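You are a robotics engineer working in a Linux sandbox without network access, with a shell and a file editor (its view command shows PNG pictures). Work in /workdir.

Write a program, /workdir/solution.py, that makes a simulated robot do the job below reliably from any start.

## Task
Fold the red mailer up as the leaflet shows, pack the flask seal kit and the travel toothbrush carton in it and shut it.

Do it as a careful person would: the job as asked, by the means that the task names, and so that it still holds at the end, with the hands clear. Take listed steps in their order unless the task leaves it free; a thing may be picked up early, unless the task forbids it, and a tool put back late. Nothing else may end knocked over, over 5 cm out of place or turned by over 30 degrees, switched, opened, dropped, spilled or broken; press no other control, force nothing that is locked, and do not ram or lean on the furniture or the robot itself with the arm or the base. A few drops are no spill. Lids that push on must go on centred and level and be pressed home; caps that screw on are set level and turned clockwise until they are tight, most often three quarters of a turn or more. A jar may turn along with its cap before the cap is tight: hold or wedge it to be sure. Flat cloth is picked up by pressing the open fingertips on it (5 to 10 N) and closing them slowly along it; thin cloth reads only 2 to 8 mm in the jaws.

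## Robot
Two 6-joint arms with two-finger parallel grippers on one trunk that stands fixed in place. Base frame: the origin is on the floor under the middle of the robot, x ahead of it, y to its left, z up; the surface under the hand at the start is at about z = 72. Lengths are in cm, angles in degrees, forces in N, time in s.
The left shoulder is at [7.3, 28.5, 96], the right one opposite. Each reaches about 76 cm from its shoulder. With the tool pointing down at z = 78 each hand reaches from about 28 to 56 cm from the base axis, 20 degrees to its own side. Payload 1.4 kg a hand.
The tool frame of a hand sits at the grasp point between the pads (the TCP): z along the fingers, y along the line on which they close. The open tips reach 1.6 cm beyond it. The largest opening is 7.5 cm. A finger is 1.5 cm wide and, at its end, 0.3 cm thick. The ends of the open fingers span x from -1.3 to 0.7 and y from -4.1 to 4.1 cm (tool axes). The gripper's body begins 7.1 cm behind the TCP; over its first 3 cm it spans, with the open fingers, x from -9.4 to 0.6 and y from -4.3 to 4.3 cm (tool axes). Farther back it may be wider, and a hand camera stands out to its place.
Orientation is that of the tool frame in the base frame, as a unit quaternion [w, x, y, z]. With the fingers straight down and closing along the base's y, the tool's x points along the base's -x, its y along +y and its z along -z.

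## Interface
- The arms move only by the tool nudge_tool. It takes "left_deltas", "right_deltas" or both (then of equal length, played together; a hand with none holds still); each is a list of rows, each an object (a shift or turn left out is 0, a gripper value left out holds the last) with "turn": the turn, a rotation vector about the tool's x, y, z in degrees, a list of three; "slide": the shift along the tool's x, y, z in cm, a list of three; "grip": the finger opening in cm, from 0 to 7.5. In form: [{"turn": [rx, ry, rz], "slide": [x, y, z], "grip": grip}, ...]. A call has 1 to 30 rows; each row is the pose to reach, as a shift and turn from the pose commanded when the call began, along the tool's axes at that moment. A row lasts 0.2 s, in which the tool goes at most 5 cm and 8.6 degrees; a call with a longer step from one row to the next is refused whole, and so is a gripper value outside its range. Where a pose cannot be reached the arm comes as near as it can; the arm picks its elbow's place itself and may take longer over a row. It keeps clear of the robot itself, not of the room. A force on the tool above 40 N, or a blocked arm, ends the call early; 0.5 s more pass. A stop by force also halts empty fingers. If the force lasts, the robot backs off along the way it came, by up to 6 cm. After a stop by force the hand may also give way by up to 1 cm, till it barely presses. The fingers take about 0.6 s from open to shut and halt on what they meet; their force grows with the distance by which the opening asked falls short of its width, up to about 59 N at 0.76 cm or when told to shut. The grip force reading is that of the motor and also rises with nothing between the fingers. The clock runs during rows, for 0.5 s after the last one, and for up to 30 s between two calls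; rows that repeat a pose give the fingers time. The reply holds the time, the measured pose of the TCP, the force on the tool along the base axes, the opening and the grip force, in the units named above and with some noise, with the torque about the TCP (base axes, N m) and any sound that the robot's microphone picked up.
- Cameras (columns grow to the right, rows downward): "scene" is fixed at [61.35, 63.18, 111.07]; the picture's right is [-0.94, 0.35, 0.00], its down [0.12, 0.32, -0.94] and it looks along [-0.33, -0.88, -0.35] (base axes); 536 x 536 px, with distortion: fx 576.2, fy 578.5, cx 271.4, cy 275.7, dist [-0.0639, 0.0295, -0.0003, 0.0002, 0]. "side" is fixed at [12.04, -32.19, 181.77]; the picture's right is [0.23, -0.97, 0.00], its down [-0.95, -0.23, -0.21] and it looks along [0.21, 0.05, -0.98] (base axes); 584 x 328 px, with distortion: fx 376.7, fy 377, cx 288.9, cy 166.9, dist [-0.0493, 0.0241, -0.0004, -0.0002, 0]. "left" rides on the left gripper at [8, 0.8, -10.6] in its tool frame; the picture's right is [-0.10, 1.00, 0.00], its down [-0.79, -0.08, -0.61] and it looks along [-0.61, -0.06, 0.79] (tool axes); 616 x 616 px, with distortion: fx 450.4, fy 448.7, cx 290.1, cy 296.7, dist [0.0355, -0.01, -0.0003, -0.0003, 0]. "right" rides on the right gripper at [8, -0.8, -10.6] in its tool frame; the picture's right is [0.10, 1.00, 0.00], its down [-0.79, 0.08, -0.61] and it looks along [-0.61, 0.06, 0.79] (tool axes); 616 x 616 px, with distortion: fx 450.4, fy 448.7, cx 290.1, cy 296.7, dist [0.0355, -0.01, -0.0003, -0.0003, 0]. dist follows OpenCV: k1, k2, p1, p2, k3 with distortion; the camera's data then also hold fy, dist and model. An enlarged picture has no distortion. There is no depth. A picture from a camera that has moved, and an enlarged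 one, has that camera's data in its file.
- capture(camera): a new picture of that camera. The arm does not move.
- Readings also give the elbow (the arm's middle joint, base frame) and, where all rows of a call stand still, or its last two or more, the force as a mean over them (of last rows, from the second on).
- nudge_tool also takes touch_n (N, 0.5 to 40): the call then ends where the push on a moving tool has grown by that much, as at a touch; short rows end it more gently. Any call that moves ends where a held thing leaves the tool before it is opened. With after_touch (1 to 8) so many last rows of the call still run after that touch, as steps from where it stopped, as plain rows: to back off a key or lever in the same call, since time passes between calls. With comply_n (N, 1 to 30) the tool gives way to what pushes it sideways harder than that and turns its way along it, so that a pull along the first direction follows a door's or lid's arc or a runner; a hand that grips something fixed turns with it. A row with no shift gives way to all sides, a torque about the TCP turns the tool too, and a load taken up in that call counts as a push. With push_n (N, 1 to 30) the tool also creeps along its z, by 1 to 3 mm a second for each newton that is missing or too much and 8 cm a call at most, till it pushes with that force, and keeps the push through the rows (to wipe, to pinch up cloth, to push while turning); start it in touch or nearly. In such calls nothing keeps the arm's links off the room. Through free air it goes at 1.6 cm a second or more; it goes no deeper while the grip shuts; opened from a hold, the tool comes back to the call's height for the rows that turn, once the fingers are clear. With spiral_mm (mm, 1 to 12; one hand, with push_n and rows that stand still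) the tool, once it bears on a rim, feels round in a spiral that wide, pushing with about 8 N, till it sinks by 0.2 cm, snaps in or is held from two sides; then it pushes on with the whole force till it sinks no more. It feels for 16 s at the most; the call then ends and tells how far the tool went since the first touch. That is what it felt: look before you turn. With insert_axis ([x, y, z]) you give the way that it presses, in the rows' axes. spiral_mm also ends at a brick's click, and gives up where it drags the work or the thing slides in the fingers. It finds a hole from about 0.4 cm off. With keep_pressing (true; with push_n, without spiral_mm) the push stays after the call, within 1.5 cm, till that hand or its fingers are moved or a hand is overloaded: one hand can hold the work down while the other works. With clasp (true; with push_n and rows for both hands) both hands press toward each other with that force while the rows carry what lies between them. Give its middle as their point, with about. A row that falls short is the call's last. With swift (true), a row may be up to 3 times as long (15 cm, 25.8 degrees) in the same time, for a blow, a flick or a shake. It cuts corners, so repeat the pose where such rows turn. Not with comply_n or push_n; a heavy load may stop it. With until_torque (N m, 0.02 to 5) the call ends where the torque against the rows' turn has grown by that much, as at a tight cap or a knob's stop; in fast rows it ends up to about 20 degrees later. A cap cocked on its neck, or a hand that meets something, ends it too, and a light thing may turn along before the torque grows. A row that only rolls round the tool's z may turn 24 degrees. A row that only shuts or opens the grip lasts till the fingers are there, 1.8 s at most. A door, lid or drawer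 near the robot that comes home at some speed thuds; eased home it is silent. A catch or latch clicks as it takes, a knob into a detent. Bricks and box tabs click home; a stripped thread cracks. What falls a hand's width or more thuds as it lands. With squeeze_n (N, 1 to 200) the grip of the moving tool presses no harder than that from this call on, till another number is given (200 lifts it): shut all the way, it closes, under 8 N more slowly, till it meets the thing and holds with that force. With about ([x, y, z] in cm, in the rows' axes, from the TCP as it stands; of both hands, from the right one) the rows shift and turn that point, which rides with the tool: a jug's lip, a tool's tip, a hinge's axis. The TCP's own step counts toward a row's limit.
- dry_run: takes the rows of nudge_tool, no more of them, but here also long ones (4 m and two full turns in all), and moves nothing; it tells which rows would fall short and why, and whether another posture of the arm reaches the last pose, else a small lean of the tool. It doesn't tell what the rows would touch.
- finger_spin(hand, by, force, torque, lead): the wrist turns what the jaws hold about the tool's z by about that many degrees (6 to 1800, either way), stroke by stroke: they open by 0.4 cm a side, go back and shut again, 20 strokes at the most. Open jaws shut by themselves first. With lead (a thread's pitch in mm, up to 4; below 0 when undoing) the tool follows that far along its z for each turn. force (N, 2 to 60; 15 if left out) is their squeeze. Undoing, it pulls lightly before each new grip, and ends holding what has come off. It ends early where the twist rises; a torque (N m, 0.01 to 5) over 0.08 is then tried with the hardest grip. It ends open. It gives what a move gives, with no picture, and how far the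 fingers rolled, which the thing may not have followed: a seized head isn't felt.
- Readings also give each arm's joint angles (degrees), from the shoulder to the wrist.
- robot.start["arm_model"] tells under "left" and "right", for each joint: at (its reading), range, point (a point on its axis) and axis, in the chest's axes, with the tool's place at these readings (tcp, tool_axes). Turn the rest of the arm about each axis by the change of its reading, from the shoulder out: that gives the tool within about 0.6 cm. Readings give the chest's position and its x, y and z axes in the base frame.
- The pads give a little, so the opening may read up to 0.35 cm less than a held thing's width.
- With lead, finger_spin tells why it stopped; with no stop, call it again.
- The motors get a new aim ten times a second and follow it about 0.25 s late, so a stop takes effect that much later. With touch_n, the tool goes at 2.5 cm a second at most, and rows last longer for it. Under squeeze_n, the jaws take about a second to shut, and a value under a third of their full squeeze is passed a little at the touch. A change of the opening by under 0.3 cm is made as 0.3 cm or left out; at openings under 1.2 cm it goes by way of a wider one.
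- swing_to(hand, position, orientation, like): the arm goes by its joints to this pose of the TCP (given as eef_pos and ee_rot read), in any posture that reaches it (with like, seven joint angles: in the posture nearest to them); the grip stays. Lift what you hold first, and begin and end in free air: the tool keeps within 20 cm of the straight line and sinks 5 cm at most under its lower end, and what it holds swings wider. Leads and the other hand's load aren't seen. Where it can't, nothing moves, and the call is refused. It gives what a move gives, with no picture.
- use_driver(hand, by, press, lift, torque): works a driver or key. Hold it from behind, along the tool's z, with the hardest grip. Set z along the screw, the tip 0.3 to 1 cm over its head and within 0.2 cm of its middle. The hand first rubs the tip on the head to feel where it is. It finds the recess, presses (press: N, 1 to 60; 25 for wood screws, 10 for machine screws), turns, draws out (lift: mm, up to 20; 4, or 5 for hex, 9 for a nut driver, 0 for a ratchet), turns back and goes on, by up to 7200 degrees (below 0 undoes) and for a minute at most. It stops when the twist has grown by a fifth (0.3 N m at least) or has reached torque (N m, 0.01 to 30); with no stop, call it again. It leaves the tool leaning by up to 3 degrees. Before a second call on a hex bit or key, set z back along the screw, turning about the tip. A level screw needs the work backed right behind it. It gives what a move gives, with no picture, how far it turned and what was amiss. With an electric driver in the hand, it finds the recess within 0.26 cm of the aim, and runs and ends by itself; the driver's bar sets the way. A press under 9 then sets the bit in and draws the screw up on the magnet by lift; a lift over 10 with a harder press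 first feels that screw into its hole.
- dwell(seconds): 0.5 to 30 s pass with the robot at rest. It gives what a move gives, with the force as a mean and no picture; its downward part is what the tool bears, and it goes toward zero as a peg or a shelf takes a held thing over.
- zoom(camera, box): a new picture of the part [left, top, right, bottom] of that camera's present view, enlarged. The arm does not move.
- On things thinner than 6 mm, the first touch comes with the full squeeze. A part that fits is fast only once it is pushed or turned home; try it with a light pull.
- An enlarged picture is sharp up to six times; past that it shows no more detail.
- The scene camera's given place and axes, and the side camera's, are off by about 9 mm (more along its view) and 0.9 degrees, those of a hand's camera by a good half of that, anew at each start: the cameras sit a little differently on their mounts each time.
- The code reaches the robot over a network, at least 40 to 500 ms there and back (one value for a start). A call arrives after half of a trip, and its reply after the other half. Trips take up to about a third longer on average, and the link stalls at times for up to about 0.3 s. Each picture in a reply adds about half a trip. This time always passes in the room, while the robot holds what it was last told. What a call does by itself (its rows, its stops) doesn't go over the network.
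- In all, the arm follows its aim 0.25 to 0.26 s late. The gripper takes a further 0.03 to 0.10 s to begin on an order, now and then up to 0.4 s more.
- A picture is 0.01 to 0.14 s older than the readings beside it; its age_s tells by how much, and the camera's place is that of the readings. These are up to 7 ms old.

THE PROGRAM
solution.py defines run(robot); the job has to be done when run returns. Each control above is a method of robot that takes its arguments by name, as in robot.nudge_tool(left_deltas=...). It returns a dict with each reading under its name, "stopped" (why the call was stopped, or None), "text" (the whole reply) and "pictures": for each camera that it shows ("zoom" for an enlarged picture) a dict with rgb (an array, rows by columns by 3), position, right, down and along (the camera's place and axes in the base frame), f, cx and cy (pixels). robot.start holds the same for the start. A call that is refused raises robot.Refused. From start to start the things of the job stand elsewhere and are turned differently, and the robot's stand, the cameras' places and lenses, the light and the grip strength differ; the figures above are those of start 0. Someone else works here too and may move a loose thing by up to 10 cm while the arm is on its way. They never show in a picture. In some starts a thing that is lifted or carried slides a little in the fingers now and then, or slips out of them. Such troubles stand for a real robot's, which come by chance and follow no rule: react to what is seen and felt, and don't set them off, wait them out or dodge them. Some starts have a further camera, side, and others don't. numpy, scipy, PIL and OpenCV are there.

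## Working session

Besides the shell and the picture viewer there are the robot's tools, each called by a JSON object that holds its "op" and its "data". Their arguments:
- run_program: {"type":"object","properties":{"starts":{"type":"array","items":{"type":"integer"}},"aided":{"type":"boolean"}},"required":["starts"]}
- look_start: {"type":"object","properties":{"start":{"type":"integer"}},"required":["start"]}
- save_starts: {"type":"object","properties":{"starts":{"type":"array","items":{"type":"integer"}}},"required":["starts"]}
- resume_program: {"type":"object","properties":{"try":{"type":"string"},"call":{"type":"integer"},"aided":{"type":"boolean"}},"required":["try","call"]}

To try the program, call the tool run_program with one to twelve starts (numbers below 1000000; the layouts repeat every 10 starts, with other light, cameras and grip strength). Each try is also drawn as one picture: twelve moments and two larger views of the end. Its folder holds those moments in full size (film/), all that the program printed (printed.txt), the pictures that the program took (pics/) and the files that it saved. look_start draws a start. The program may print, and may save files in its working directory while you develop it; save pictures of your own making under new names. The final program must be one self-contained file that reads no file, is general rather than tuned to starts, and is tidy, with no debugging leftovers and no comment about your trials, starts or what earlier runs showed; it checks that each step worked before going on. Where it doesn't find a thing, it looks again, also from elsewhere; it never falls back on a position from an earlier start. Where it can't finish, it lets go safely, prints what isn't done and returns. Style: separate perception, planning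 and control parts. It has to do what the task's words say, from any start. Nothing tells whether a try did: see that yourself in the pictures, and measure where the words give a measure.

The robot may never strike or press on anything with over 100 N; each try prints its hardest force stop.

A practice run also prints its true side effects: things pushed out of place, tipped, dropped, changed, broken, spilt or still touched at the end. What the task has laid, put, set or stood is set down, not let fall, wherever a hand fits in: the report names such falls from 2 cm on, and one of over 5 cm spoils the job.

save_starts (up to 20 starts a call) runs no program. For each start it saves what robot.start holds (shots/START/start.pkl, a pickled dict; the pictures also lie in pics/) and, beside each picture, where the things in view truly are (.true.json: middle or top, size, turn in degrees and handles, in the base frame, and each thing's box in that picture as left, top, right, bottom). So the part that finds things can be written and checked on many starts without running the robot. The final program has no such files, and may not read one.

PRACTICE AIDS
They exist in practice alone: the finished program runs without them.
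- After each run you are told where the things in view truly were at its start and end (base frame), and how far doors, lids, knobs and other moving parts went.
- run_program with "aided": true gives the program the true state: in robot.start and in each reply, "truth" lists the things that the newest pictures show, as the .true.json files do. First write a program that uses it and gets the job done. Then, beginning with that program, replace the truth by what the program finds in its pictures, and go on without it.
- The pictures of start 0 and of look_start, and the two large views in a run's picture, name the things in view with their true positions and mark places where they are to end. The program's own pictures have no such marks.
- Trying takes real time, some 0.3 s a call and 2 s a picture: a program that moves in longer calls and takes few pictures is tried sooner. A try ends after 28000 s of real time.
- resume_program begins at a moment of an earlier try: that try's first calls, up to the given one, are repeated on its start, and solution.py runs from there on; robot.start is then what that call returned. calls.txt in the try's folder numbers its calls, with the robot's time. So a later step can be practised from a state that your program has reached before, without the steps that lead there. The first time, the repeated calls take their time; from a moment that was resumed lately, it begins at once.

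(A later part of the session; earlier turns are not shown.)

```bash
cd /workdir; wc -l src/*.py; cat src/j_job.py
```

```text
   118 src/a_geom.py
   211 src/b_robot.py
   105 src/c_box.py
   412 src/d_see.py
   103 src/e_plan.py
   168 src/f_rig.py
   285 src/g_moves.py
   116 src/h_look.py
   107 src/i_skills.py
   504 src/j_job.py
  2129 total


# ===========================================================================
# The job
# ===========================================================================

Station = namedtuple('Station', 'place slack')
SIDEWAYS = Station((43, 9, 178), (2.0, 3.0, 5.0))
FACING = Station((41, 0, -90), (1.2, 2.5, 4.0))
SLANTED = Station((40.5, -1, -62), (1.5, 2.5, 5.0))

# How far the hand leans outward behind a wall that is bent by 45, 110 and 150 degrees.
FRONT_LEANS, BACK_LEANS = (50, 45, 45), (58, 43, 28)

# Postures of the hand (lean outward, lean backward, bearing of the camera) by how far a panel is bent.
EAR_POSTURES = {
    'back': {-5: (36, -6, -180), 20: (40, 0, -168), 45: (46, 0, -156), 70: (46, -6, -153), 140: (46, -30, -153)},
    'front': {-15: (26, -22, -125), 20: (34, -30, -125), 45: (48, -24, -125), 70: (55, -16, -125), 140: (55, 5, -125)}}
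SIDE_POSTURES = {45: (50, -10, -90), 90: (35, -16, -90), 135: (15, -20, -90), 175: (0, -20, -90)}
WING_POSTURES = {0: (60, 0, -125), 30: (60, 3, -118), 60: (60, -10, -120), 120: (60, -30, -120), 150: (52, -48, -132)}

# By the lid's angle as it is leant forward: how far the flap gives under the nearer finger, and the jaws' opening.
RIDE = {-12: (0, 1.9), 0: (9, 2.0), 12: (15, 2.2), 24: (16, 2.6), 36: (12, 3.0), 47: (5, 3.0)}


class Job:
    """The steps of the leaflet; each is looked over, and done again if need be."""

    def __init__(self, robot, rig=Rig, eyes=Lookout):
        self.room = Room()
        self.rig = rig(robot, self.room)
        self.eyes = eyes(self.rig)

    @property
    def box(self):
        return self.room.mailer

    def expect(self, **angles):
        self.room.mailer = self.box.bent(**angles)

    def until(self, done, action, tries=3, **doubts):
        """Do something, then look, until it is done; `doubts` name the creases that it may leave anywhere."""
        reason = 'it would not stay'
        for attempt in range(tries):
            if done():
                return
            try:
                action(attempt)
            except Trouble as trouble:
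                reason = str(trouble)
                back_off(self.rig)
            self.eyes.mailer(**doubts)
        if not done():
            raise Trouble(reason)

    def steps(self):
        return [('finding the things', self.eyes.survey), ('making room', self.make_room),
                ('raising the front and back walls', self.raise_walls), ('folding the ears in', self.fold_ears),
                ('rolling the side walls over', self.roll_sides), ('packing', self.pack),
                ('bending the wings and the tuck flap', self.bend_lid), ('shutting the lid', self.shut)]

    # --- carrying the two articles ---

    def _pick_up(self, article, item, goals):
        """Returns the arm that has the item and the pose for it at the goal; None if the item was not there."""
        rig, room = self.rig, self.room
        del room.items[article]
        width = item.size[1]
        _, arm, grasp, goal = plan_carry(room, rig.arms, item.pose, item_grasps(item), goals(item), width + 1.2)
        room.items[article] = item
        T, arm.point = item.pose @ grasp, TIP
        rig.park(rig.other(arm))
        rig.go(arm, shifted(T, (item.size[2] + 2.2) * UP), min(FULL_OPEN, width + 3))
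        lead = rig.settle(arm, shifted(T, (item.size[2] + 0.5) * UP), 0.2, 2)
        if not self.eyes.still_there(arm, article):
            rig.move(arm, shifted(arm.aim, 3 * UP))
            return None
        rig.move(arm, shifted(T, lead), hold=1, speed=6)
        rig.pinch(arm, 12)
        if abs(arm.opening - width) > 0.6:
            back_off(rig)
            return None
        del room.items[article]
        held = inv(item.pose) @ arm.pose
        arm.load = apply(inv(held), np.outer(np.linspace(-1, 1, 5), (item.size[0] / 2 - 1.2, 0, 0)))
        return arm, goal @ held, Item(goal, item.size)

    def _carry(self, article, item, goals, height):
        """Take an item to one of its goals, coming down on it from that height; returns it as it was set down."""
        rig = self.rig
        taken = self._pick_up(article, item, goals)
        if taken is None:
            return None
        arm, T, item = taken
        width = arm.opening
        rig.move(arm, shifted(arm.aim, 2.5 * UP), speed=8)
        rig.go(arm, shifted(T, (height + 1.5) * UP), speed=12)
        lead = rig.settle(arm, shifted(T, height * UP), 0.2, 2)
        kept = arm.opening > width - 0.6
        if kept:
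            rig.move(arm, shifted(T, lead - 0.1 * UP), hold=1, speed=5)
        rig.release(arm, width + 1.1)
        arm.load = NO_LOAD
        rig.move(arm, shifted(T, (height + 3) * UP))
        return item if kept else None

    def make_room(self):
        for article in (KIT, CARTON):
            for _ in range(4):
                item = self.eyes.item(article)
                if is_aside(item, self.box):
                    break
                item = self._carry(article, item, lambda item: parking_places(self.room, item), 0.7)
                if item:
                    self.room.items[article] = item
                    break
        self.eyes.mailer()

    # --- moving the mailer ---

    def _at(self, station):
        x, y, yaw = station.place
        return (np.abs([self.box.x - x, self.box.y - y, wrap(self.box.yaw - yaw)]) < station.slack).all()

    def _drag(self, _):
        rig = self.rig
        way, strokes = plan_drag(self.room, rig.arms, SIDEWAYS.place)

        def outside(arm, box, T, out, up):
            return shifted(T, out * box.pose[:3, :3] @ strokes[arm][0].outward + up * UP)

        for arm in rig.arms:
            rig.park(arm)
        for arm, (_, poses) in strokes.items():
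            arm.point = TIP
            rig.go(arm, outside(arm, way[0], poses[0], 1.5, 3), 0.0)
        rig.play({arm: [outside(arm, way[0], poses[0], 1.5, 0.5),
                        Step(outside(arm, way[0], poses[0], 1.5, 0), None, -1.5 * UP)]
                  for arm, (_, poses) in strokes.items()}, hold=1, speed=6)
        paths = {}
        for arm, (_, poses) in strokes.items():
            points = apply(poses, TIP)
            ahead = unit(np.gradient(points, axis=0) * (1, 1, 0) + 1e-6)
            ahead[0] = 0
            across = unit(apply(strokes[rig.other(arm)][1], TIP) - points)
            paths[arm] = [Step(T, None, push) for T, push in zip(poses, 2 * across + 1.5 * ahead - UP)]
        rig.play(paths, speed=6, hold=2)
        self.room.mailer = way[-1]
        rig.play({arm: [shifted(arm.aim, (apply(arm.aim, TIP) - apply(arm.pose, TIP)) * (1, 1, 0))]
                  for arm in strokes}, speed=4, hold=2)
        rig.play({arm: [Step(outside(arm, way[-1], arm.pose, 1.1, 0), None, (0, 0, 0)),
                        outside(arm, way[-1], arm.pose, 1.6, 4)] for arm in strokes})

    def _turn(self, station, _):
        rig = self.rig
        arm, grasp, poses = plan_turn(self.room, rig.arms, station.place)
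        rig.park(rig.other(arm))
        grip_card(rig, arm, poses[0] @ grasp, 14)
        held = inv(poses[0]) @ arm.aim
        rig.move(arm, *shifted(poses @ held, 0.4 * UP), speed=8, turn=24)
        rig.settle(arm, poses[-1] @ held, 0.2, 1)
        self.room.mailer = self.box.at(*poses[-1][:2, 3], bearing(*poses[-1][:2, 0]))
        release_card(rig, arm)

    def bring_to(self, station):
        self.until(lambda: self._at(station), partial(self._turn, station), 4)

    # --- leaflet 2: front and back walls ---

    def _loosen(self, attempt):
        """Give both creases enough of a set for a fingertip to get under the front wall and under the lid."""
        rig, worker, holder = self.rig, self.rig.left, self.rig.right
        flank = Flank(self.box, 1)
        front = Crease(flank, (2.7, -5.15), (0, -1), 0)
        hold_down(rig, holder, flank, (10, 30, 0), (0, 8.5, CARD))
        pry(rig, worker, Crease(flank, (0, 5.15), (0, -1), 0), 15.8, 44 + 6 * attempt)
        self.expect(base=10, back=10)
        scoop(rig, worker, front, 6.3, 0.2)
        let_go(rig, holder)
        hold_down(rig, holder, flank, (10, 35, 0), (2.7, 1.0, CARD))
        self.expect(front=25)
        sweep(rig, worker, front, 5.2, FRONT_LEANS, 15, 58)
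        spring_back(rig, worker, front, 5.2, FRONT_LEANS, 58)
        let_go(rig, holder)

    def _raise_back(self, attempt):
        rig, worker, holder = self.rig, self.rig.right, self.rig.left
        hold_down(rig, holder, Flank(self.box, 1), (0, -55, 0), (0, -2, CARD), 7 * sind(self.box.angles['base']))
        self.expect(base=0)
        crease, worker.point = Crease(Flank(self.eyes.mailer(worker, back=4), 1), (0, 5.15), (0, 1), 0), TIP
        rig.go(worker, crease.rest(55, 26, 2), 0.0)
        lead = rig.settle(worker, crease.rest(55, 23, 0.5), 0.2, 1)
        rig.move(worker, *[shifted(crease.rest(55, r, w), lead) for r, w in ((21.5, 0.4), (19, 0.7))], speed=5, hold=1)
        way = ((15, 19), (30, 18.5), (43, 18), (55, 17), (63, 15), (68, 13), (72, 9), (72, 6.3))
        rig.move(worker, *[Step(crease.behind(55, a, r), None, 25 / r * crease.radial(a + 90)) for a, r in way], speed=8)
        self.expect(back=86, back_earL=-14, back_earR=-14)
        crease_wall(rig, worker, crease, 5.6, BACK_LEANS, 72)
        let_go(rig, holder, 5)

    def _raise_front(self, attempt):
        rig, worker, holder = self.rig, self.rig.left, self.rig.right
        hold_down(rig, holder, Flank(self.box, 1), (30, -8, 0), (5.5, 2.6, CARD))
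        crease = Crease(Flank(self.eyes.mailer(worker), 1), (2.7, -5.15), (0, -1), 0)
        scoop(rig, worker, crease, 6.3, 0.4)
        self.expect(front=86, front_earL=-14, front_earR=-14)
        crease_wall(rig, worker, crease, 5.2, FRONT_LEANS, 15)
        let_go(rig, holder, 1)

    def raise_walls(self):
        def bent(name):
            return self.box.angles[name]

        self.until(lambda: self._at(SIDEWAYS), self._drag, 5)
        self.until(lambda: bent('back') > 4 and bent('front') > 12, self._loosen, base=8, back=8, front=12)
        self.until(lambda: bent('back') > 70, self._raise_back, base=2, back=10, back_earL=6, back_earR=6)
        self.until(lambda: bent('front') > 70, self._raise_front, front=10, front_earL=6, front_earR=6)

    # --- leaflet 3: ears ---

    def _fold_ear(self, side, wall, attempt):
        rig, worker, holder = self.rig, self.rig.on_side(side), self.rig.on_side(-side)
        hold_down(rig, holder, Flank(self.box, -side), (25, -25, -90), (3, 0.2 if wall == 'back' else -1.7, CARD))
        box = self.eyes.mailer(worker)
        flank = Flank(box, side)
        ear = wall + '_ear' + flank.letter
        start = min(box.angles[ear] - 5 * attempt, 60)

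        def at(angle, force, off):
            leaning = np.interp(angle, (95, 140), (86, 66)) if force else box.angles[wall]
            leaning = np.interp(angle - start, (0, 15), (box.angles[wall], leaning))
            return pushing(box.bent(**{ear: angle, wall: leaning}), ear, (12.7 * side, 9.3 if wall == 'back' else -9.3),
                           flank.axes(*between(angle, EAR_POSTURES[wall])), force, off)

        fold_in(rig, worker, flank, at, start, 146 if wall == 'back' else 137, 2.4)
        self.expect(**{ear: 83, wall: 65})
        let_go(rig, holder, 6)

    def fold_ears(self):
        for side, letter in ((1, 'R'), (-1, 'L')):
            for wall in ('back', 'front'):
                ear = wall + '_ear' + letter
                self.bring_to(FACING)
                self.until(lambda: self.box.angles[ear] > 65, partial(self._fold_ear, side, wall), **{ear: 12, wall: 10})

    # --- leaflet 4 and 5: side walls ---

    def _hold_front(self, holder):
        """Grip the front wall; returns a function for the holder's step that leans the wall and presses it down."""
        box = self.box
        grasp = wall_grasp(self.room, -4.6 * holder.side, -35 * holder.side, 90 + 90 * holder.side)
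        grip_card(self.rig, holder, box.pose @ grasp, 30)
        held = inv(box.frames()['front']) @ holder.aim
        return lambda lean, force: Step(box.bent(front=lean).frames()['front'] @ held, None, -force * UP)

    def _right_back_wall(self, arm):
        """Push the back wall upright by a wing of the lid: its ear would be in the way of the side wall's top."""
        box, flank = self.box, Flank(self.box, -arm.side)

        def at(angle, force=0.0, off=0.0):
            return pushing(box.bent(back=angle), 'wing' + flank.letter, (11.5 * flank.side, 16.8),
                           flank.axes(60, -15, -160), force, off)

        start, arm.point = box.angles['back'] - 2, TIP
        self.rig.go(arm, shifted(at(start, 0, 1.2).pose, flank.vector(4, 0, 1)), 0.0)
        self.rig.move(arm, at(start, 0, 1.2), *[at(a, 1) for a in np.linspace(start, 94, 4)], speed=7, hold=2)
        self.rig.move(arm, at(79), shifted(at(79).pose, flank.vector(5, 0, 1)))
        self.expect(back=87)

    def _rolling(self, side, angle, force=1.0, off=0.0):
        """The fingertip's step behind the inner wall when a straight side panel has been rolled by that angle."""
        flank, curl = Flank(self.box, side), max(angle - 90, 0)
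        outer, top, inner = flank.side_wall
        box = self.box.bent(**{outer: min(angle, 90), top: 0.6 * curl, inner: 0.4 * curl})
        R, opening = flank.axes(*between(angle, SIDE_POSTURES)), np.interp(angle, (125, 170), (0, 7.4))
        step = pushing(box, inner, (20.2 * side, -2.2), R, np.interp(angle, (80, 100), (1.5, 3.3)), off, opening,
                       pad_point(R, opening, flank.vector(-1, 0, 0)))
        drag = np.interp(angle, (90, 130), (0, 1.5)) * side * box.frames()[inner][:3, 0]
        return step._replace(push=force * (step.push + drag))

    def _raising(self, side, angle, force=1.0, off=0.0):
        """The step of the open jaws round a curled side panel whose outer wall has been raised by that angle."""
        flank = Flank(self.box, side)
        lean, opening = between(angle, {25: (52, 7.4), 55: (45, 7.4), 90: (24, 5.8)})
        R, outer = flank.axes(lean, -18, -90), flank.side_wall[0]
        return pushing(self.box.bent(**{outer: angle}), outer, (14.6 * side, -2.2), R, 3 * force, off, opening,
                       pad_point(R, opening, flank.vector(1, 0, 0)))

    def _lift_side(self, side, holding):
        """Tip the mailer so that a fingertip gets under the side panel, and bend that until it stays off the table."""
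        rig, worker, holder = self.rig, self.rig.on_side(side), self.rig.on_side(-side)
        flank, worker.point = Flank(self.box, side), TIP
        crease = Crease(flank, (9.84, -2.2), (1, 0), -90, -10)
        rig.go(worker, crease.rest(50, 15.5, 2), 0.0)
        lead = rig.settle(worker, crease.rest(50, 14.8, 0.5), 0.2, 1)
        tipped = shifted(turn_about(flank.point(-23, 0, 0), flank.vector(0, -side, 0), 3), 0.6 * UP)
        rig.move(holder, holding(84, 0), tipped @ holding(82, 0).pose, speed=5, hold=2)
        rig.move(worker, *[shifted(crease.rest(50, r, 0.3), lead) for r in (13.5, 10.6)], speed=5, hold=1)
        rig.move(holder, holding(84, 3), holding(87, 12), speed=5, hold=2)
        rig.move(worker, *[self._rolling(side, a) for a in (15, 28, 41, 54)], speed=7, hold=2)
        rig.wait(4)
        rig.move(worker, *[self._rolling(side, a, 0) for a in (37, 26, 17)], speed=7)
        rig.move(worker, shifted(worker.aim, flank.vector(5, 0, 0.5)))
        self.expect(**{flank.side_wall[0]: 23})

    def _roll_over(self, side):
        """Roll the side wall over the ears, then pinch it and stroke it down, which draws the tab into its slot."""
        rig, worker, flank = self.rig, self.rig.on_side(side), Flank(self.box, side)
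        outer, top, inner = flank.side_wall
        start, curled = self.box.angles[outer], self.box.angles[top] + self.box.angles[inner] > 50
        lead, end = (self._raising, 90) if curled else (self._rolling, 175)

        def over(u, height, opening, force):
            return Step(flank.tip((0, -20, -90), (u, -2.2, height)), opening, -force * UP)

        first, worker.point, clicks = lead(side, start, 0, 0.8), TIP, rig.clicks
        rig.go(worker, shifted(first.pose, flank.vector(4, 0, 2)), first.grip)
        rig.move(worker, first, *[lead(side, a) for a in np.linspace(start, end, 26)], speed=6, hold=2)
        rig.move(worker, over(8.2, 4.8, 5.2, 3) if curled else over(9.65, 5, 7.4, 3), speed=5, hold=1)
        rig.wait(15)
        rig.move(worker, over(9.0, 3.5, 4.6, 3) if curled else over(9.65, 3.5, 6, 3), over(9.65, 2, 3.6, 3),
                 speed=5, hold=1)
        if worker.miss() > 1.3:
            raise Trouble('the inner wall has slipped from under the finger')
        self.expect(**{outer: 90, top: 75, inner: 103, 'front_ear' + flank.letter: 89, 'back_ear' + flank.letter: 89})
        for _ in range(3):
            rig.move(worker, over(9.5, 3.2, 1.5, 0), hold=1)
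            rig.pinch(worker, 20)
            if not 2.5 * CARD < worker.opening < 5 * CARD:
                raise Trouble('the fingers have not closed round the side wall')
            rig.move(worker, over(9.5, 2.8, None, 18), over(9.5, 2.2, None, 26), hold=1, speed=3)
            rig.release(worker, worker.opening + 0.7)
            if rig.clicks > clicks:
                break
        rig.move(worker, over(9.5, 2.5, 3.0, 0), hold=2)
        rig.move(worker, over(9.5, 8.5, None, 0))

    def _press_home(self, side, along, force):
        rig, worker = self.rig, self.rig.on_side(side)
        T, worker.point = Flank(self.box, side).tip((5, -8, 0), (9.3, along, 6.7)), TIP
        rig.go(worker, shifted(T, 2 * UP), 0.0)
        lead = rig.settle(worker, shifted(T, 0.7 * UP), 0.15, 2)
        rig.move(worker, Step(shifted(T, lead), None, -force * UP), hold=2)
        let_go(rig, worker, 2)

    def _is_rolled(self, side):
        return self.box.angles[Flank(self.box, side).side_wall[0]] > 80

    def _roll_side(self, side, attempt):
        rig, worker, holder = self.rig, self.rig.on_side(side), self.rig.on_side(-side)
        (outer, top, inner), clicks = Flank(self.box, side).side_wall, rig.clicks
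        rig.park(worker)
        holding = self._hold_front(holder)
        rig.move(holder, holding(self.box.angles['front'], 6), holding(87, 12), speed=5, hold=2)
        self.expect(front=87)
        if self.box.angles[outer] < 14:
            self._lift_side(side, holding)
            if self.eyes.mailer(worker, **{outer: 8}).angles[outer] < 14:
                raise Trouble('the side panel has not come off the table')
        if not self._is_rolled(side):
            if not self._is_rolled(-side):
                self._right_back_wall(worker)
            self._roll_over(side)
            self.eyes.mailer(worker, **{outer: 4, top: 4, inner: 8})
            if not self._is_rolled(side):
                raise Trouble('the side wall has sprung open')
        if rig.clicks == clicks and not self._is_rolled(-side):
            self._right_back_wall(worker)
        self._press_home(side, (-0.5, 0.5, -1.5)[attempt % 3], 14 if rig.clicks > clicks else 21)
        self.expect(front=88, back=88, **{top: 92, inner: 87})
        release_card(rig, holder)

    def roll_sides(self):
        for side, letter in ((-1, 'L'), (1, 'R')):
            self.bring_to(FACING)
            clicks = self.rig.clicks
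            self.until(lambda: self.rig.clicks > clicks and self._is_rolled(side), partial(self._roll_side, side), 4,
                       **{'outer' + letter: 4, 'inner' + letter: 8, 'front': 4, 'back': 4})

    # --- packing ---

    def _put_in(self, article, yaws, _):
        floor = CARD + sum(item.size[2] for item in self.room.packed)

        def goals(item):
            return [self.box.pose @ pose(rot(UP, yaw), (0, v, floor + item.size[2] / 2))
                    for v in (0.1, -0.4) for yaw in yaws]

        item = self._carry(article, self.eyes.item(article), goals, 7.3 - floor)
        if item:
            self.room.packed.append(item)

    def pack(self):
        for count, (article, yaws) in enumerate(((KIT, (90, -90)), (CARTON, (0, 180)))):
            self.bring_to(FACING)
            self.until(lambda: len(self.room.packed) > count, partial(self._put_in, article, yaws), 5)

    # --- leaflet 6: wings and tuck flap ---

    def _fold_wing(self, side, attempt):
        rig, worker, holder = self.rig, self.rig.on_side(side), self.rig.on_side(-side)
        rig.park(worker)
        rig.move(holder, self._hold_front(holder)(self.box.angles['front'], 12), hold=1)
        box, flank = self.box, Flank(self.box, side)
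        wing = 'wing' + flank.letter

        def at(angle, force, off):
            return pushing(box.bent(**{wing: angle, 'lid': box.angles['lid'] + 5 * cosd(angle) * (force > 0)}), wing,
                           (12.5 * side, 16.8), flank.axes(*between(angle, WING_POSTURES)), force, off)

        fold_in(rig, worker, flank, at, max(box.angles[wing] - 10, 0), 148 + 6 * attempt, 3.4)
        self.expect(**{wing: 88})
        release_card(rig, holder)

    def _bend_flap(self, _):
        """Take the flap by its faces and turn it over; the lid is pushed back meanwhile, to spare the wrist."""
        rig, worker, holder = self.rig, self.rig.left, self.rig.right
        rig.park(worker)
        rig.move(holder, self._hold_front(holder)(self.box.angles['front'], 15), hold=1)
        box = self.box
        grip_card(rig, worker, box.pose @ face_grasp(box, 'flap', (-3, 23.6), -40, 180), 40)
        held = inv(box.frames()['flap']) @ worker.aim

        def at(flap, lid, force):
            frames = box.bent(flap=flap, lid=lid).frames()
            return Step(frames['flap'] @ held, None, -force * frames['lid'][:3, 2])

        rig.move(worker, *[at(box.angles['flap'] + s * (118 - box.angles['flap']), -30 * s, 4.5 * s)
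                           for s in np.linspace(0, 1, 5)[1:]], speed=5, hold=3)
        rig.wait(10)
        rig.move(worker, at(100, -24, 2), at(75, -15, 0), at(66, -10, 0), speed=5, hold=2)
        self.expect(flap=65, lid=-11)
        release_card(rig, worker)
        release_card(rig, holder)

    def bend_lid(self):
        for side, wing in ((1, 'wingR'), (-1, 'wingL')):
            self.bring_to(FACING)
            self.until(lambda: self.box.angles[wing] > 80, partial(self._fold_wing, side), lid=3, **{wing: 10})
        self.bring_to(FACING)
        self.until(lambda: self.box.angles['flap'] > 48, self._bend_flap, lid=8, flap=12)

    # --- leaflet 7: lid ---

    def _over_lid(self, pitch):
        """The left hand's axes for work on the lid, with the wrist leant toward the mailer's front by that angle."""
        flank = Flank(self.box, -1)
        return rot(flank.vector(-1, 0, 0), pitch) @ flank.axes(27, 0, 0)

    def _riding(self, lid, flap, opening, force):
        """The step in which the fingertips bear on the lid and on its flap, either side of their crease."""
        R = self._over_lid(max(lid + flap / 2 - 90, -15))
        return Step(astride(self.box.bent(flap=flap, lid=lid), R, opening, 0), opening, -force * UP)

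    def _pressing(self, lid, pitch=3, opening=6.8, force=4.0, off=0.0):
        """The step in which the farther finger presses on the lid."""
        R = self._over_lid(pitch)
        T = against(self.box.bent(lid=lid), 'lid', (0, 17), R, opening, pad_point(R, opening, self.box.pose[:3, 1]))
        return Step(shifted(T, off * UP), opening, -force * UP)

    def _tuck_in(self, worker):
        """Lean the lid forward, pinch the flap against it, and lower the two until the flap's edge is inside."""
        rig, lid, flap = self.rig, self.box.angles['lid'], self.box.angles['flap']
        first = self._riding(lid, flap, between(lid, RIDE)[1], 0)
        rig.go(worker, shifted(first.pose, 3 * UP), first.grip)
        rig.settle(worker, shifted(first.pose, 0.6 * UP), 0.15, 1)
        way = [(angle, flap + give, opening, 3) for angle, (give, opening) in RIDE.items() if angle > lid + 5]
        way += [(47, flap - 4, 5.2, 3), (47, flap - 3, min(7.4, 8.7 * cosd(flap / 2)), 3.5)]
        way += [(a, b, 8.7 * cosd(b / 2), 3.5) for a, b in ((47, 88), (47, 104), (47, 119), (57, 118), (67, 114))]
        lead = rig.track(worker, [self._riding(*point) for point in way], limit=1.2, speed=5)
        self.expect(lid=70, flap=107)
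        rig.track(worker, [self._pressing(69, 22, 5.0), self._pressing(72, 12, 5.6)], 0.7 * lead, 1.2, speed=4)

    def _close(self, attempt):
        rig, worker = self.rig, self.rig.left
        rig.park(rig.right)
        worker.point = TIP
        if self.box.angles['lid'] < 56:
            self._tuck_in(worker)
        else:
            rig.go(worker, self._pressing(self.box.angles['lid'], off=2).pose, 6.8)
        rig.move(worker, self._pressing(max(78, self.box.angles['lid'])), self._pressing(90, force=6),
                 self._pressing(90, force=12 + 4 * attempt), speed=4, hold=2)
        rig.wait(5)
        rig.move(worker, self._pressing(90, force=0), self._pressing(90, force=0, off=6))
        self.expect(lid=91, flap=88, wingL=89, wingR=89)

    def shut(self):
        self.bring_to(SLANTED)
        self.until(lambda: self.box.angles['lid'] > 85, self._close, 4, lid=15, flap=6)
        for arm in self.rig.arms:
            self.rig.park(arm)


def run(robot):
    job = Job(robot)
    steps = job.steps()
    for i, (_, step) in enumerate(steps):
        try:
            step()
        except Trouble as trouble:
            back_off(job.rig)
            print('Stopped because %s. Not done: %s.' % (trouble, ', '.join(name for name, _ in steps[i:])))
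            return
    print('The mailer is folded, packed and shut.')
```

```bash
cd /workdir; cat src/g_moves.py src/i_skills.py
```

```text
GAZE = np.array([-0.36, 0.0, 0.933])


def gazing(arm, R, target, distance):
    """Poses with axes R from which the camera has the target in the clear part of its picture, above the fingers."""
    return placed(R, arm.mount[:3, 3] + distance * GAZE, target)


def plan_view(room, arm, other, target, distance, source):
    """An easy pose from which the hand's camera sees the target, from about the direction `source`."""
    R = np.array([hand(x, y, camera) for x in range(-60, 31, 15) for y in range(-60, 61, 15)
                  for camera in range(0, 360, 30)])
    T = np.concatenate([gazing(arm, R, target, distance * k) for k in (1.0, 0.85)])
    off = np.degrees(np.arccos(np.clip(-(T[:, :3, :3] @ GAZE) @ unit(source), -1, 1)))
    travel = np.abs(arm.kin.solve(T) - arm.q) @ JOINT_REACH
    cost = off + 0.04 * travel + 2 * np.maximum(18 - arm.margin(T), 0) + np.repeat((0, 8), len(R))
    best = np.argsort(cost)[:150]
    usable = (arm.margin(T[best]) > 6) & (room.clearance(arm, T[best], FULL_OPEN, other) > 3)
    if not usable.any():
        raise Trouble('the %s hand finds no place to look from' % arm.name)
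    return T[best[usable][0]]


def plan_sightings(room, arm, other, count, seed):
    """Poses that show the flat blank to the hand's camera, and that between them tell the most about the arm."""
    rng, box = np.random.default_rng(seed), room.mailer
    rim = np.concatenate([RIMS[name][0] for name in PANELS])[::4]
    rim = apply(box.pose, rim[(np.abs(rim[:, 0]) > 10.5) | (np.abs(rim[:, 1] - 5.3) > 16.5)])
    T = np.array([gazing(arm, hand(rng.uniform(-50, 15), arm.side * rng.uniform(-15, 58), rng.uniform(0, 360)),
                         apply(box.pose, (rng.uniform(-12, 12), rng.uniform(-8, 18), 0)), rng.uniform(23, 36))
                  for _ in range(1500)])
    seen = apply(inv(arm.camera(T)), rim)
    across, down = np.moveaxis(seen[..., :2] / np.maximum(seen[..., 2:], 1), -1, 0)
    clear = (np.abs(across) < 0.55) & (down > -0.58) & (down < np.where(np.abs(across) < 0.2, 0.3, -0.15))
    T = T[(clear.mean(1) > 0.25) & (arm.margin(T) > 10)]
    T = T[room.clearance(arm, T, FULL_OPEN, other) > 5.5]
    if len(T) < count:
        raise Trouble('the %s hand cannot get a view of the blank' % arm.name)

    q = arm.kin.solve(T)
    cameras = [e.true_pose(q) @ arm.mount @ e.mount
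               for e in (Errors(arm.kin, v) for v in np.vstack([0 * Errors.SPREAD, 0.1 * np.diag(Errors.SPREAD)]))]
    J = np.stack([np.hstack([(C - cameras[0])[:, :3, 3] / 0.006, rotvec((C @ inv(cameras[0]))[:, :3, :3]) / 0.012])
                  for C in cameras[1:]], -1)
    gains, known, chosen = J.swapaxes(1, 2) @ J, np.eye(J.shape[-1]), []
    for _ in range(count):
        worth = np.linalg.slogdet(known + gains)[1]
        worth[chosen] = 0
        chosen.append(int(worth.argmax()))
        known += gains[chosen[-1]]
    tour, last = [], arm.q
    while chosen:
        tour.append(min(chosen, key=lambda i: np.abs(q[i] - last) @ JOINT_REACH))
        chosen.remove(tour[-1])
        last = q[tour[-1]]
    return T[tour]


class Flank:
    """The mailer's frame for work on its right (+1) or left (-1) side: u runs outward on that side."""

    def __init__(self, box, side):
        self.pose, self.side = box.pose, side
        self.letter = 'R' if side > 0 else 'L'
        self.side_wall = [name + self.letter for name in ('outer', 'top', 'inner')]

    def vector(self, u, v, w):
        return self.pose[:3, :3] @ (self.side * u, v, w)

    def point(self, u, v, w):
        return self.pose[:3, 3] + self.vector(u, v, w)

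    def axes(self, lean_u, lean_v, camera):
        return self.pose[:3, :3] @ hand(self.side * lean_u, lean_v, 90 + self.side * (camera - 90))

    def tip(self, posture, place, point=TIP):
        return placed(self.axes(*posture), point, self.point(*place))

    def rest(self, posture, place, opening=0.0, point=TIP):
        return resting(self.axes(*posture), opening, point, self.point(*place))


def pad_point(R, opening, outward):
    """The end of the pad of the finger that lies toward `outward`."""
    return TIP + (0, np.sign(R[:, 1] @ outward) * opening / 2, 0)


def easy_axes(arm, point):
    """Fingers down, the camera toward the arm's shoulder, and the wrist leant that way as far as the reach needs."""
    back = arm.kin.point[0, :2] - point[:2]
    lean = np.interp(np.linalg.norm(back), (45, 64), (0, 32)) * unit(back)
    return hand(*lean, bearing(*back))


Nook = namedtuple('Nook', 'place outward')


def _nook_pairs():
    """Inner corners of the blank's outline that face each other, so that two fingertips can hold it between them."""
    pairs = []
    for s in (1, -1):
        front = Nook(np.array([-14.85 * s, -5.9, 0]), unit((-s, -1, 0)))
        back = Nook(np.array([14.85 * s, 5.9, 0]), unit((s, 1, 0)))
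        flap = Nook(np.array([8.9 * s, 21.45, 0]), unit((s, 0.75, 0)))
        notch = Nook(np.array([0, -11.05, 0]), unit((0, -1, 0)))
        for pair in ((front, back), (front, flap), (notch, flap)):
            pairs += [pair, pair[::-1]]
    return pairs


NOOK_PAIRS = _nook_pairs()


def plan_drag(room, arms, goal):
    """Two fingertips in nooks of the flat blank take it toward the goal, as far as they can in one stroke.

    Returns the blank's poses and, for each arm, its nook and its poses.
    """
    box = room.mailer
    shift, turn = np.subtract(goal[:2], (box.x, box.y)), wrap(goal[2] - box.yaw)
    count = int(max(np.linalg.norm(shift) / 1.5, abs(turn) / 4)) + 2
    way = [box.at(*((box.x, box.y) + min(1.0, 1.8 * s) * shift), box.yaw + s * turn)
           for s in np.linspace(0, 1, count)]
    options = []
    for nooks in NOOK_PAIRS:
        strokes, ease = {}, np.full(count, 25.0)
        for arm, nook in zip(arms, nooks):
            points = np.array([apply(b.pose, nook.place) for b in way])
            poses = np.array([resting(easy_axes(arm, p), 0.0, TIP, p) for p in points])
            strokes[arm] = nook, poses
            ease = np.minimum(ease, np.where(points[:, 0] > room.table_x + 1, arm.margin(poses), 0))
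        ease = np.minimum(ease, 1.5 * arms_gap(*[arm.balls(strokes[arm][1], 0.0) for arm in arms]))
        reached = count if ease.min() > 8 else int((ease > 8).argmin())
        if reached > 1:
            options.append((reached, ease[:reached].min(),
                            {arm: (nook, poses[:reached]) for arm, (nook, poses) in strokes.items()}))
    if not options:
        raise Trouble('the blank lies where the two hands cannot take hold of it')
    reached, _, strokes = max(options, key=lambda option: option[:2])
    return way[:reached], strokes


def item_grasps(item):
    """Tool poses, in the item's frame, that take it across its width."""
    return [resting(hand(lean, tilt, camera), item.size[1], TIP, (0, 0, 0.35 - item.size[2] / 2))
            for camera in (0, 180) for lean in (0, -15, 15, -30, 30) for tilt in (0, -8, 8)]


def is_aside(item, box):
    """Whether an item lies clear of all the folding."""
    ends = apply(item.pose, np.outer((-0.5, 0.5), item.size * (1, 0, 0)))
    return (np.abs(ends[:, 1]).min() - item.size[1] / 2 > 38
            and np.linalg.norm(ends[:, :2] - (box.x, box.y), axis=1).min() - item.size[1] / 2 > 28)


def parking_places(room, item):
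    """Free places for an item at its end of the table; `room` is without that item."""
    side = 1 if item.pose[1, 3] > room.mailer.y else -1
    places = [Item(shifted(on_table(x, side * y, yaw), item.size[2] / 2 * UP), item.size)
              for y in (42, 45, 49) for x in (42, 49, 36) for yaw in (0, 180)]
    return [place.pose for place in places
            if is_aside(place, room.mailer) and place.pose[0, 3] - item.size[0] / 2 > room.table_x
            and all(gap(place.pose, other.pose)[0] > 12 for other in room.items.values())]


def plan_carry(room, arms, start, grasps, goals, opening):
    """The arm, grasp and goal with which a thing is moved most easily; `room` is without that thing."""
    options = []
    for arm in arms:
        for grasp in grasps:
            T = np.array([start] + list(goals)) @ grasp
            ease = np.minimum(arm.margin(T), arm.margin(shifted(T, 5 * UP))).clip(max=25)
            ease = np.minimum(ease, 30 * room.clearance(arm, T, opening, skip=['table']))
            upright = 0.1 * np.degrees(np.arccos(-grasp[2, 2]))
            options += [(min(ease[0], e) - upright - 0.3 * i, arm, grasp, goals[i]) for i, e in enumerate(ease[1:])]
    return max(options, key=lambda option: option[0])


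class Crease:
    """A point on a crease that lies on the table, and the way in which its panel sticks out from there."""

    def __init__(self, flank, place, out, camera, tilt=0.0):
        self.origin, self.out = flank.point(*place, CARD / 2), flank.vector(*out, 0)
        self.along = flank.vector(abs(out[1]), abs(out[0]), 0)
        self._axes = lambda lean: flank.axes(*(lean * np.array(out) + tilt * np.abs(out[::-1])), camera)

    def radial(self, angle):
        return cosd(angle) * self.out + sind(angle) * UP

    def point(self, angle, radius, behind=0.0):
        return self.origin + radius * self.radial(angle) - behind * self.radial(angle + 90)

    def polar(self, point):
        d = point - self.origin
        return bearing(d @ self.out, d[2]), np.hypot(d @ self.out, d[2])

    def tip(self, lean, out, up):
        return placed(self._axes(lean), TIP, self.origin + out * self.out + (up - CARD / 2) * UP)

    def rest(self, lean, out, up, opening=0.0):
        """Like tip, but `up` is the height of the lowest fingertip and `out` that of the outer finger's pad."""
        R = self._axes(lean)
        return resting(R, opening, self.pad(opening), self.origin + out * self.out + (up - CARD / 2) * UP)

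    def pad(self, opening):
        return TIP + (0, np.sign(self._axes(0)[:, 1] @ self.out) * opening / 2, 0)

    def behind(self, lean, angle, radius, offset=0.5):
        """The shut fingers' tip against the outside of the panel."""
        return placed(self._axes(lean), TIP, self.point(angle, radius, offset))


def against(box, panel, spot, R, opening=0.0, point=TIP):
    """The pose with axes R that has `point` over a spot of a panel and that finger just touching its outside."""
    F = box.frames()[panel]
    T = placed(R, point, apply(F, (*spot, 0)))
    P, radii = apply(inv(F) @ T, finger_centres(opening)), BALL_RADII[:FINGERS]
    normals, offsets = HULLS[panel]
    beside = np.maximum((P[:, :2] @ normals.T - offsets).max(1), 0)
    over = (beside < radii) & (finger_centres(opening)[:, 1] * point[1] >= 0)
    return shifted(T, -(P[over, 2] + np.sqrt(radii[over] ** 2 - beside[over] ** 2)).max() * F[:3, 2])


def pushing(box, panel, spot, R, force=0.0, off=0.0, opening=0.0, point=TIP):
    """The step in which a fingertip pushes on the outside of a panel, or stands `off` from it."""
    normal = box.frames()[panel][:3, 2]
    return Step(shifted(against(box, panel, spot, R, opening, point), -off * normal), opening, force * normal)


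def between(x, table):
    """The row of a table {x: values} at x."""
    return [np.interp(x, list(table), column) for column in np.transpose(list(table.values()))]


def face_grasp(box, panel, spot, lean, camera):
    """The pose, in the mailer's frame, that takes a panel by its faces from beyond its far edge."""
    F = panel_frames(box.angles)[panel]
    R = F[:3, :3] @ rot((1, 0, 0), -90 * np.sign(spot[1])) @ hand(lean, 0, camera)
    return placed(R, TIP, apply(F, (*spot, CARD / 2)))


def wall_grasp(room, u, lean, camera):
    """A grasp of the front wall; the inner finger stays above what is packed."""
    return face_grasp(room.mailer, 'front', (u, -9.7 if room.packed else -8.85), lean, camera)


def astride(box, R, opening, u):
    """The pose with axes R that has one fingertip on the lid and the other on the tuck flap."""
    frames, across = box.frames(), box.pose[:3, 0]
    tips = finger_centres(opening)[BALL_DEPTH[:FINGERS] > 1] @ R.T
    ahead = (tips - tips.mean(0)) @ R[:, 1] * (R[:, 1] @ box.pose[:3, 1]) < 0
    faces = [(frames['flap'], tips[ahead]), (frames['lid'], tips[~ahead])]
    offsets = [F[:3, 2] @ F[:3, 3] - (finger @ F[:3, 2]).max() - 0.17 for F, finger in faces]
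    offsets.append(u + across @ (box.pose[:3, 3] - R @ TIP))
    return pose(R, np.linalg.solve([F[:3, 2] for F, _ in faces] + [across], offsets))


def plan_turn(room, arms, goal):
    """One hand on the front wall takes the mailer toward the goal, as far as it can.

    Returns the arm, its grasp in the mailer's frame, and the mailer's poses.
    """
    box, end = room.mailer, on_table(*goal)
    count = int(max(gap(box.pose, end)[0] / 2.5, gap(box.pose, end)[1] / 8)) + 2
    poses = np.array([blend(box.pose, end, s) for s in np.linspace(0, 1, count)])
    options = []
    for arm, u, lean, camera in itertools.product(arms, (-6, -3.5, 3.5, 6), (-30, -15, 0, 15, 30), (0, 180)):
        grasp = wall_grasp(room, u, lean, camera)
        ease = arm.margin(poses @ grasp).clip(max=25)
        if ease[:2].min() < 6:
            continue
        centres = arm.balls(poses @ grasp, 3.0)
        own = box.gaps(apply(box.pose @ inv(poses), centres))
        gaps = [g for name, g in own.items() if not name.startswith('front')]
        gaps += [g for name, g in room.gaps(centres).items() if name not in own]
        ease = np.minimum(ease, 12 * (np.min(gaps, 0) - BALL_RADII).min(-1))
        reached = count if ease.min() > 6 else int((ease > 6).argmin())
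        if reached > 1:
            options.append((reached, ease[:reached].min() - 0.1 * abs(lean) - 0.3 * abs(u), arm, grasp))
    if not options:
        raise Trouble('the mailer stands where no hand can take hold of it')
    reached, _, arm, grasp = max(options, key=lambda option: option[:2])
    return arm, grasp, poses[:reached]


def hold_down(rig, arm, flank, posture, place, rise=0.0):
    """Press the mailer to the table with the shut fingers, at a place that may have risen off it."""
    T = flank.rest(posture, place)
    arm.point = TIP
    rig.park(rig.other(arm))
    rig.go(arm, shifted(T, (rise + 2.5) * UP), 0.0)
    lead = rig.settle(arm, shifted(T, (rise + 0.6) * UP), 0.15, 2)
    if rise:
        rig.move(arm, Step(shifted(T, lead + rise * UP), None, -5 * UP), hold=1)
    rig.move(arm, Step(shifted(T, lead), None, -22 * UP), hold=1)


def let_go(rig, arm, way=0.5):
    """Stop pressing, lift the fingers, and draw them back."""
    up = shifted(arm.aim, 2 * UP)
    rig.move(arm, Step(arm.aim, None, (0, 0, 0)), up, shifted(up, -way * up[:3, 2]))


def grip_card(rig, arm, T, squeeze):
    """Take a panel by its faces."""
    arm.point = TIP
    rig.go(arm, shifted(T, -4.5 * T[:3, 2]), 3.2 if rig.room.packed else 3.8)
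    rig.settle(arm, T, 0.2, 1)
    rig.pinch(arm, squeeze)
    if not 0.08 < arm.opening < 0.8:
        raise Trouble('the fingers have missed the card')


def release_card(rig, arm):
    rig.release(arm, 2.6 if rig.room.packed else 3.5)
    rig.move(arm, shifted(arm.aim, -5 * arm.aim[:3, 2]))


def back_off(rig):
    """Let go of whatever the hands touch, and draw them out along their fingers."""
    for arm in rig.arms:
        arm.load = NO_LOAD
        with suppress(Trouble):
            rig.move(arm, Step(arm.pose, None, (0, 0, 0)), hold=2)
    for arm in rig.arms:
        if rig.room.clearance(arm, arm.pose, arm.opening) < 2:
            with suppress(Trouble):
                rig.release(arm, arm.opening + 1.5 if arm.opening > 0.08 else None)
            with suppress(Trouble):
                rig.move(arm, shifted(arm.pose, 1.5 * UP - 6 * arm.pose[:3, 2]), hold=2, speed=6)


def pry(rig, arm, crease, lever, top):
    """Push on an edge that lies flat, toward a crease, and lift it by friction so that the crease takes a set."""
    opening, force = 2.5, 10.0
    arm.point = crease.pad(opening)

    def at(angle, radius):
        return crease.rest(9, radius * cosd(angle), radius * sind(angle), opening)

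    rig.go(arm, shifted(at(0, lever + 1.8), 2.5 * UP), opening)
    lead = rig.settle(arm, shifted(at(0, lever + 1.6), 0.6 * UP), 0.15, 2)
    rig.move(arm, Step(shifted(at(0, lever + 1.5), lead), None, -2 * UP),
             Step(at(0, lever), None, -force * crease.out - 2 * UP), hold=2, speed=4)
    rig.move(arm, *[Step(at(a, lever), None, 1.5 * crease.radial(a + 90) - force * crease.radial(a))
                    for a in np.linspace(0, top, 16)[1:]], speed=4.5, hold=1)
    reached, _ = crease.polar(apply(arm.pose, arm.point))
    rig.move(arm, Step(at(reached, lever + 2.2), None, (0, 0, 0)), speed=5)


def scoop(rig, arm, crease, lever, height):
    """Slide the shut fingers under a panel's raised edge."""
    arm.point = TIP
    rig.go(arm, crease.rest(50, lever + 2.2, 2), 0.0)
    lead = rig.settle(arm, crease.rest(50, lever + 1, 0.5), 0.2, 1)
    rig.move(arm, *[shifted(crease.rest(50, r, height), lead) for r in (lever, lever - 1.5)], speed=5, hold=1)


def sweep(rig, arm, crease, radius, leans, start, end, force=4.5):
    """Lead a wall from behind, from one angle to another."""
    angles = np.linspace(start, end, int(abs(end - start) / 11) + 2)
    rig.move(arm, *[Step(crease.behind(np.interp(a, (45, 110, 150), leans), a, radius), None,
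                         force * crease.radial(a + 90)) for a in angles],
             speed=6 if force else 8, hold=2 if force else 0)


def spring_back(rig, arm, crease, radius, leans, top):
    """Let a wall that was bent well past its place come back, and leave it."""
    sweep(rig, arm, crease, radius, leans, top - 10, 0.5 * top, 0)
    rig.move(arm, shifted(arm.aim, 3 * crease.out + UP))


def crease_wall(rig, arm, crease, radius, leans, start):
    """Bend a wall over as far as it goes and keep it there, so that it comes back to about upright."""
    sweep(rig, arm, crease, radius, leans, start, 135)
    sweep(rig, arm, crease, radius, leans, 135, 148, 13)
    rig.wait(25)
    spring_back(rig, arm, crease, radius, leans, 148)


def fold_in(rig, arm, flank, at, start, top, force):
    """Bend an ear or a wing from outside; `at(angle, force, off)` gives the fingertip's step."""
    arm.point = TIP
    T = at(start, 0, 1.1).pose
    rig.go(arm, shifted(T, flank.vector(3.2, 0, 0.8)), 0.0)
    rig.settle(arm, T, 0.2, 1)
    rig.move(arm, *[at(a, force, 0) for a in np.linspace(start, top, 14)], speed=6, hold=2)
    rig.wait(8)
    rig.move(arm, *[at(a, 0, 0) for a in np.linspace(top, 62, 6)[1:]], speed=8)
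    rig.move(arm, shifted(arm.aim, flank.vector(3, 0, 1)))
```

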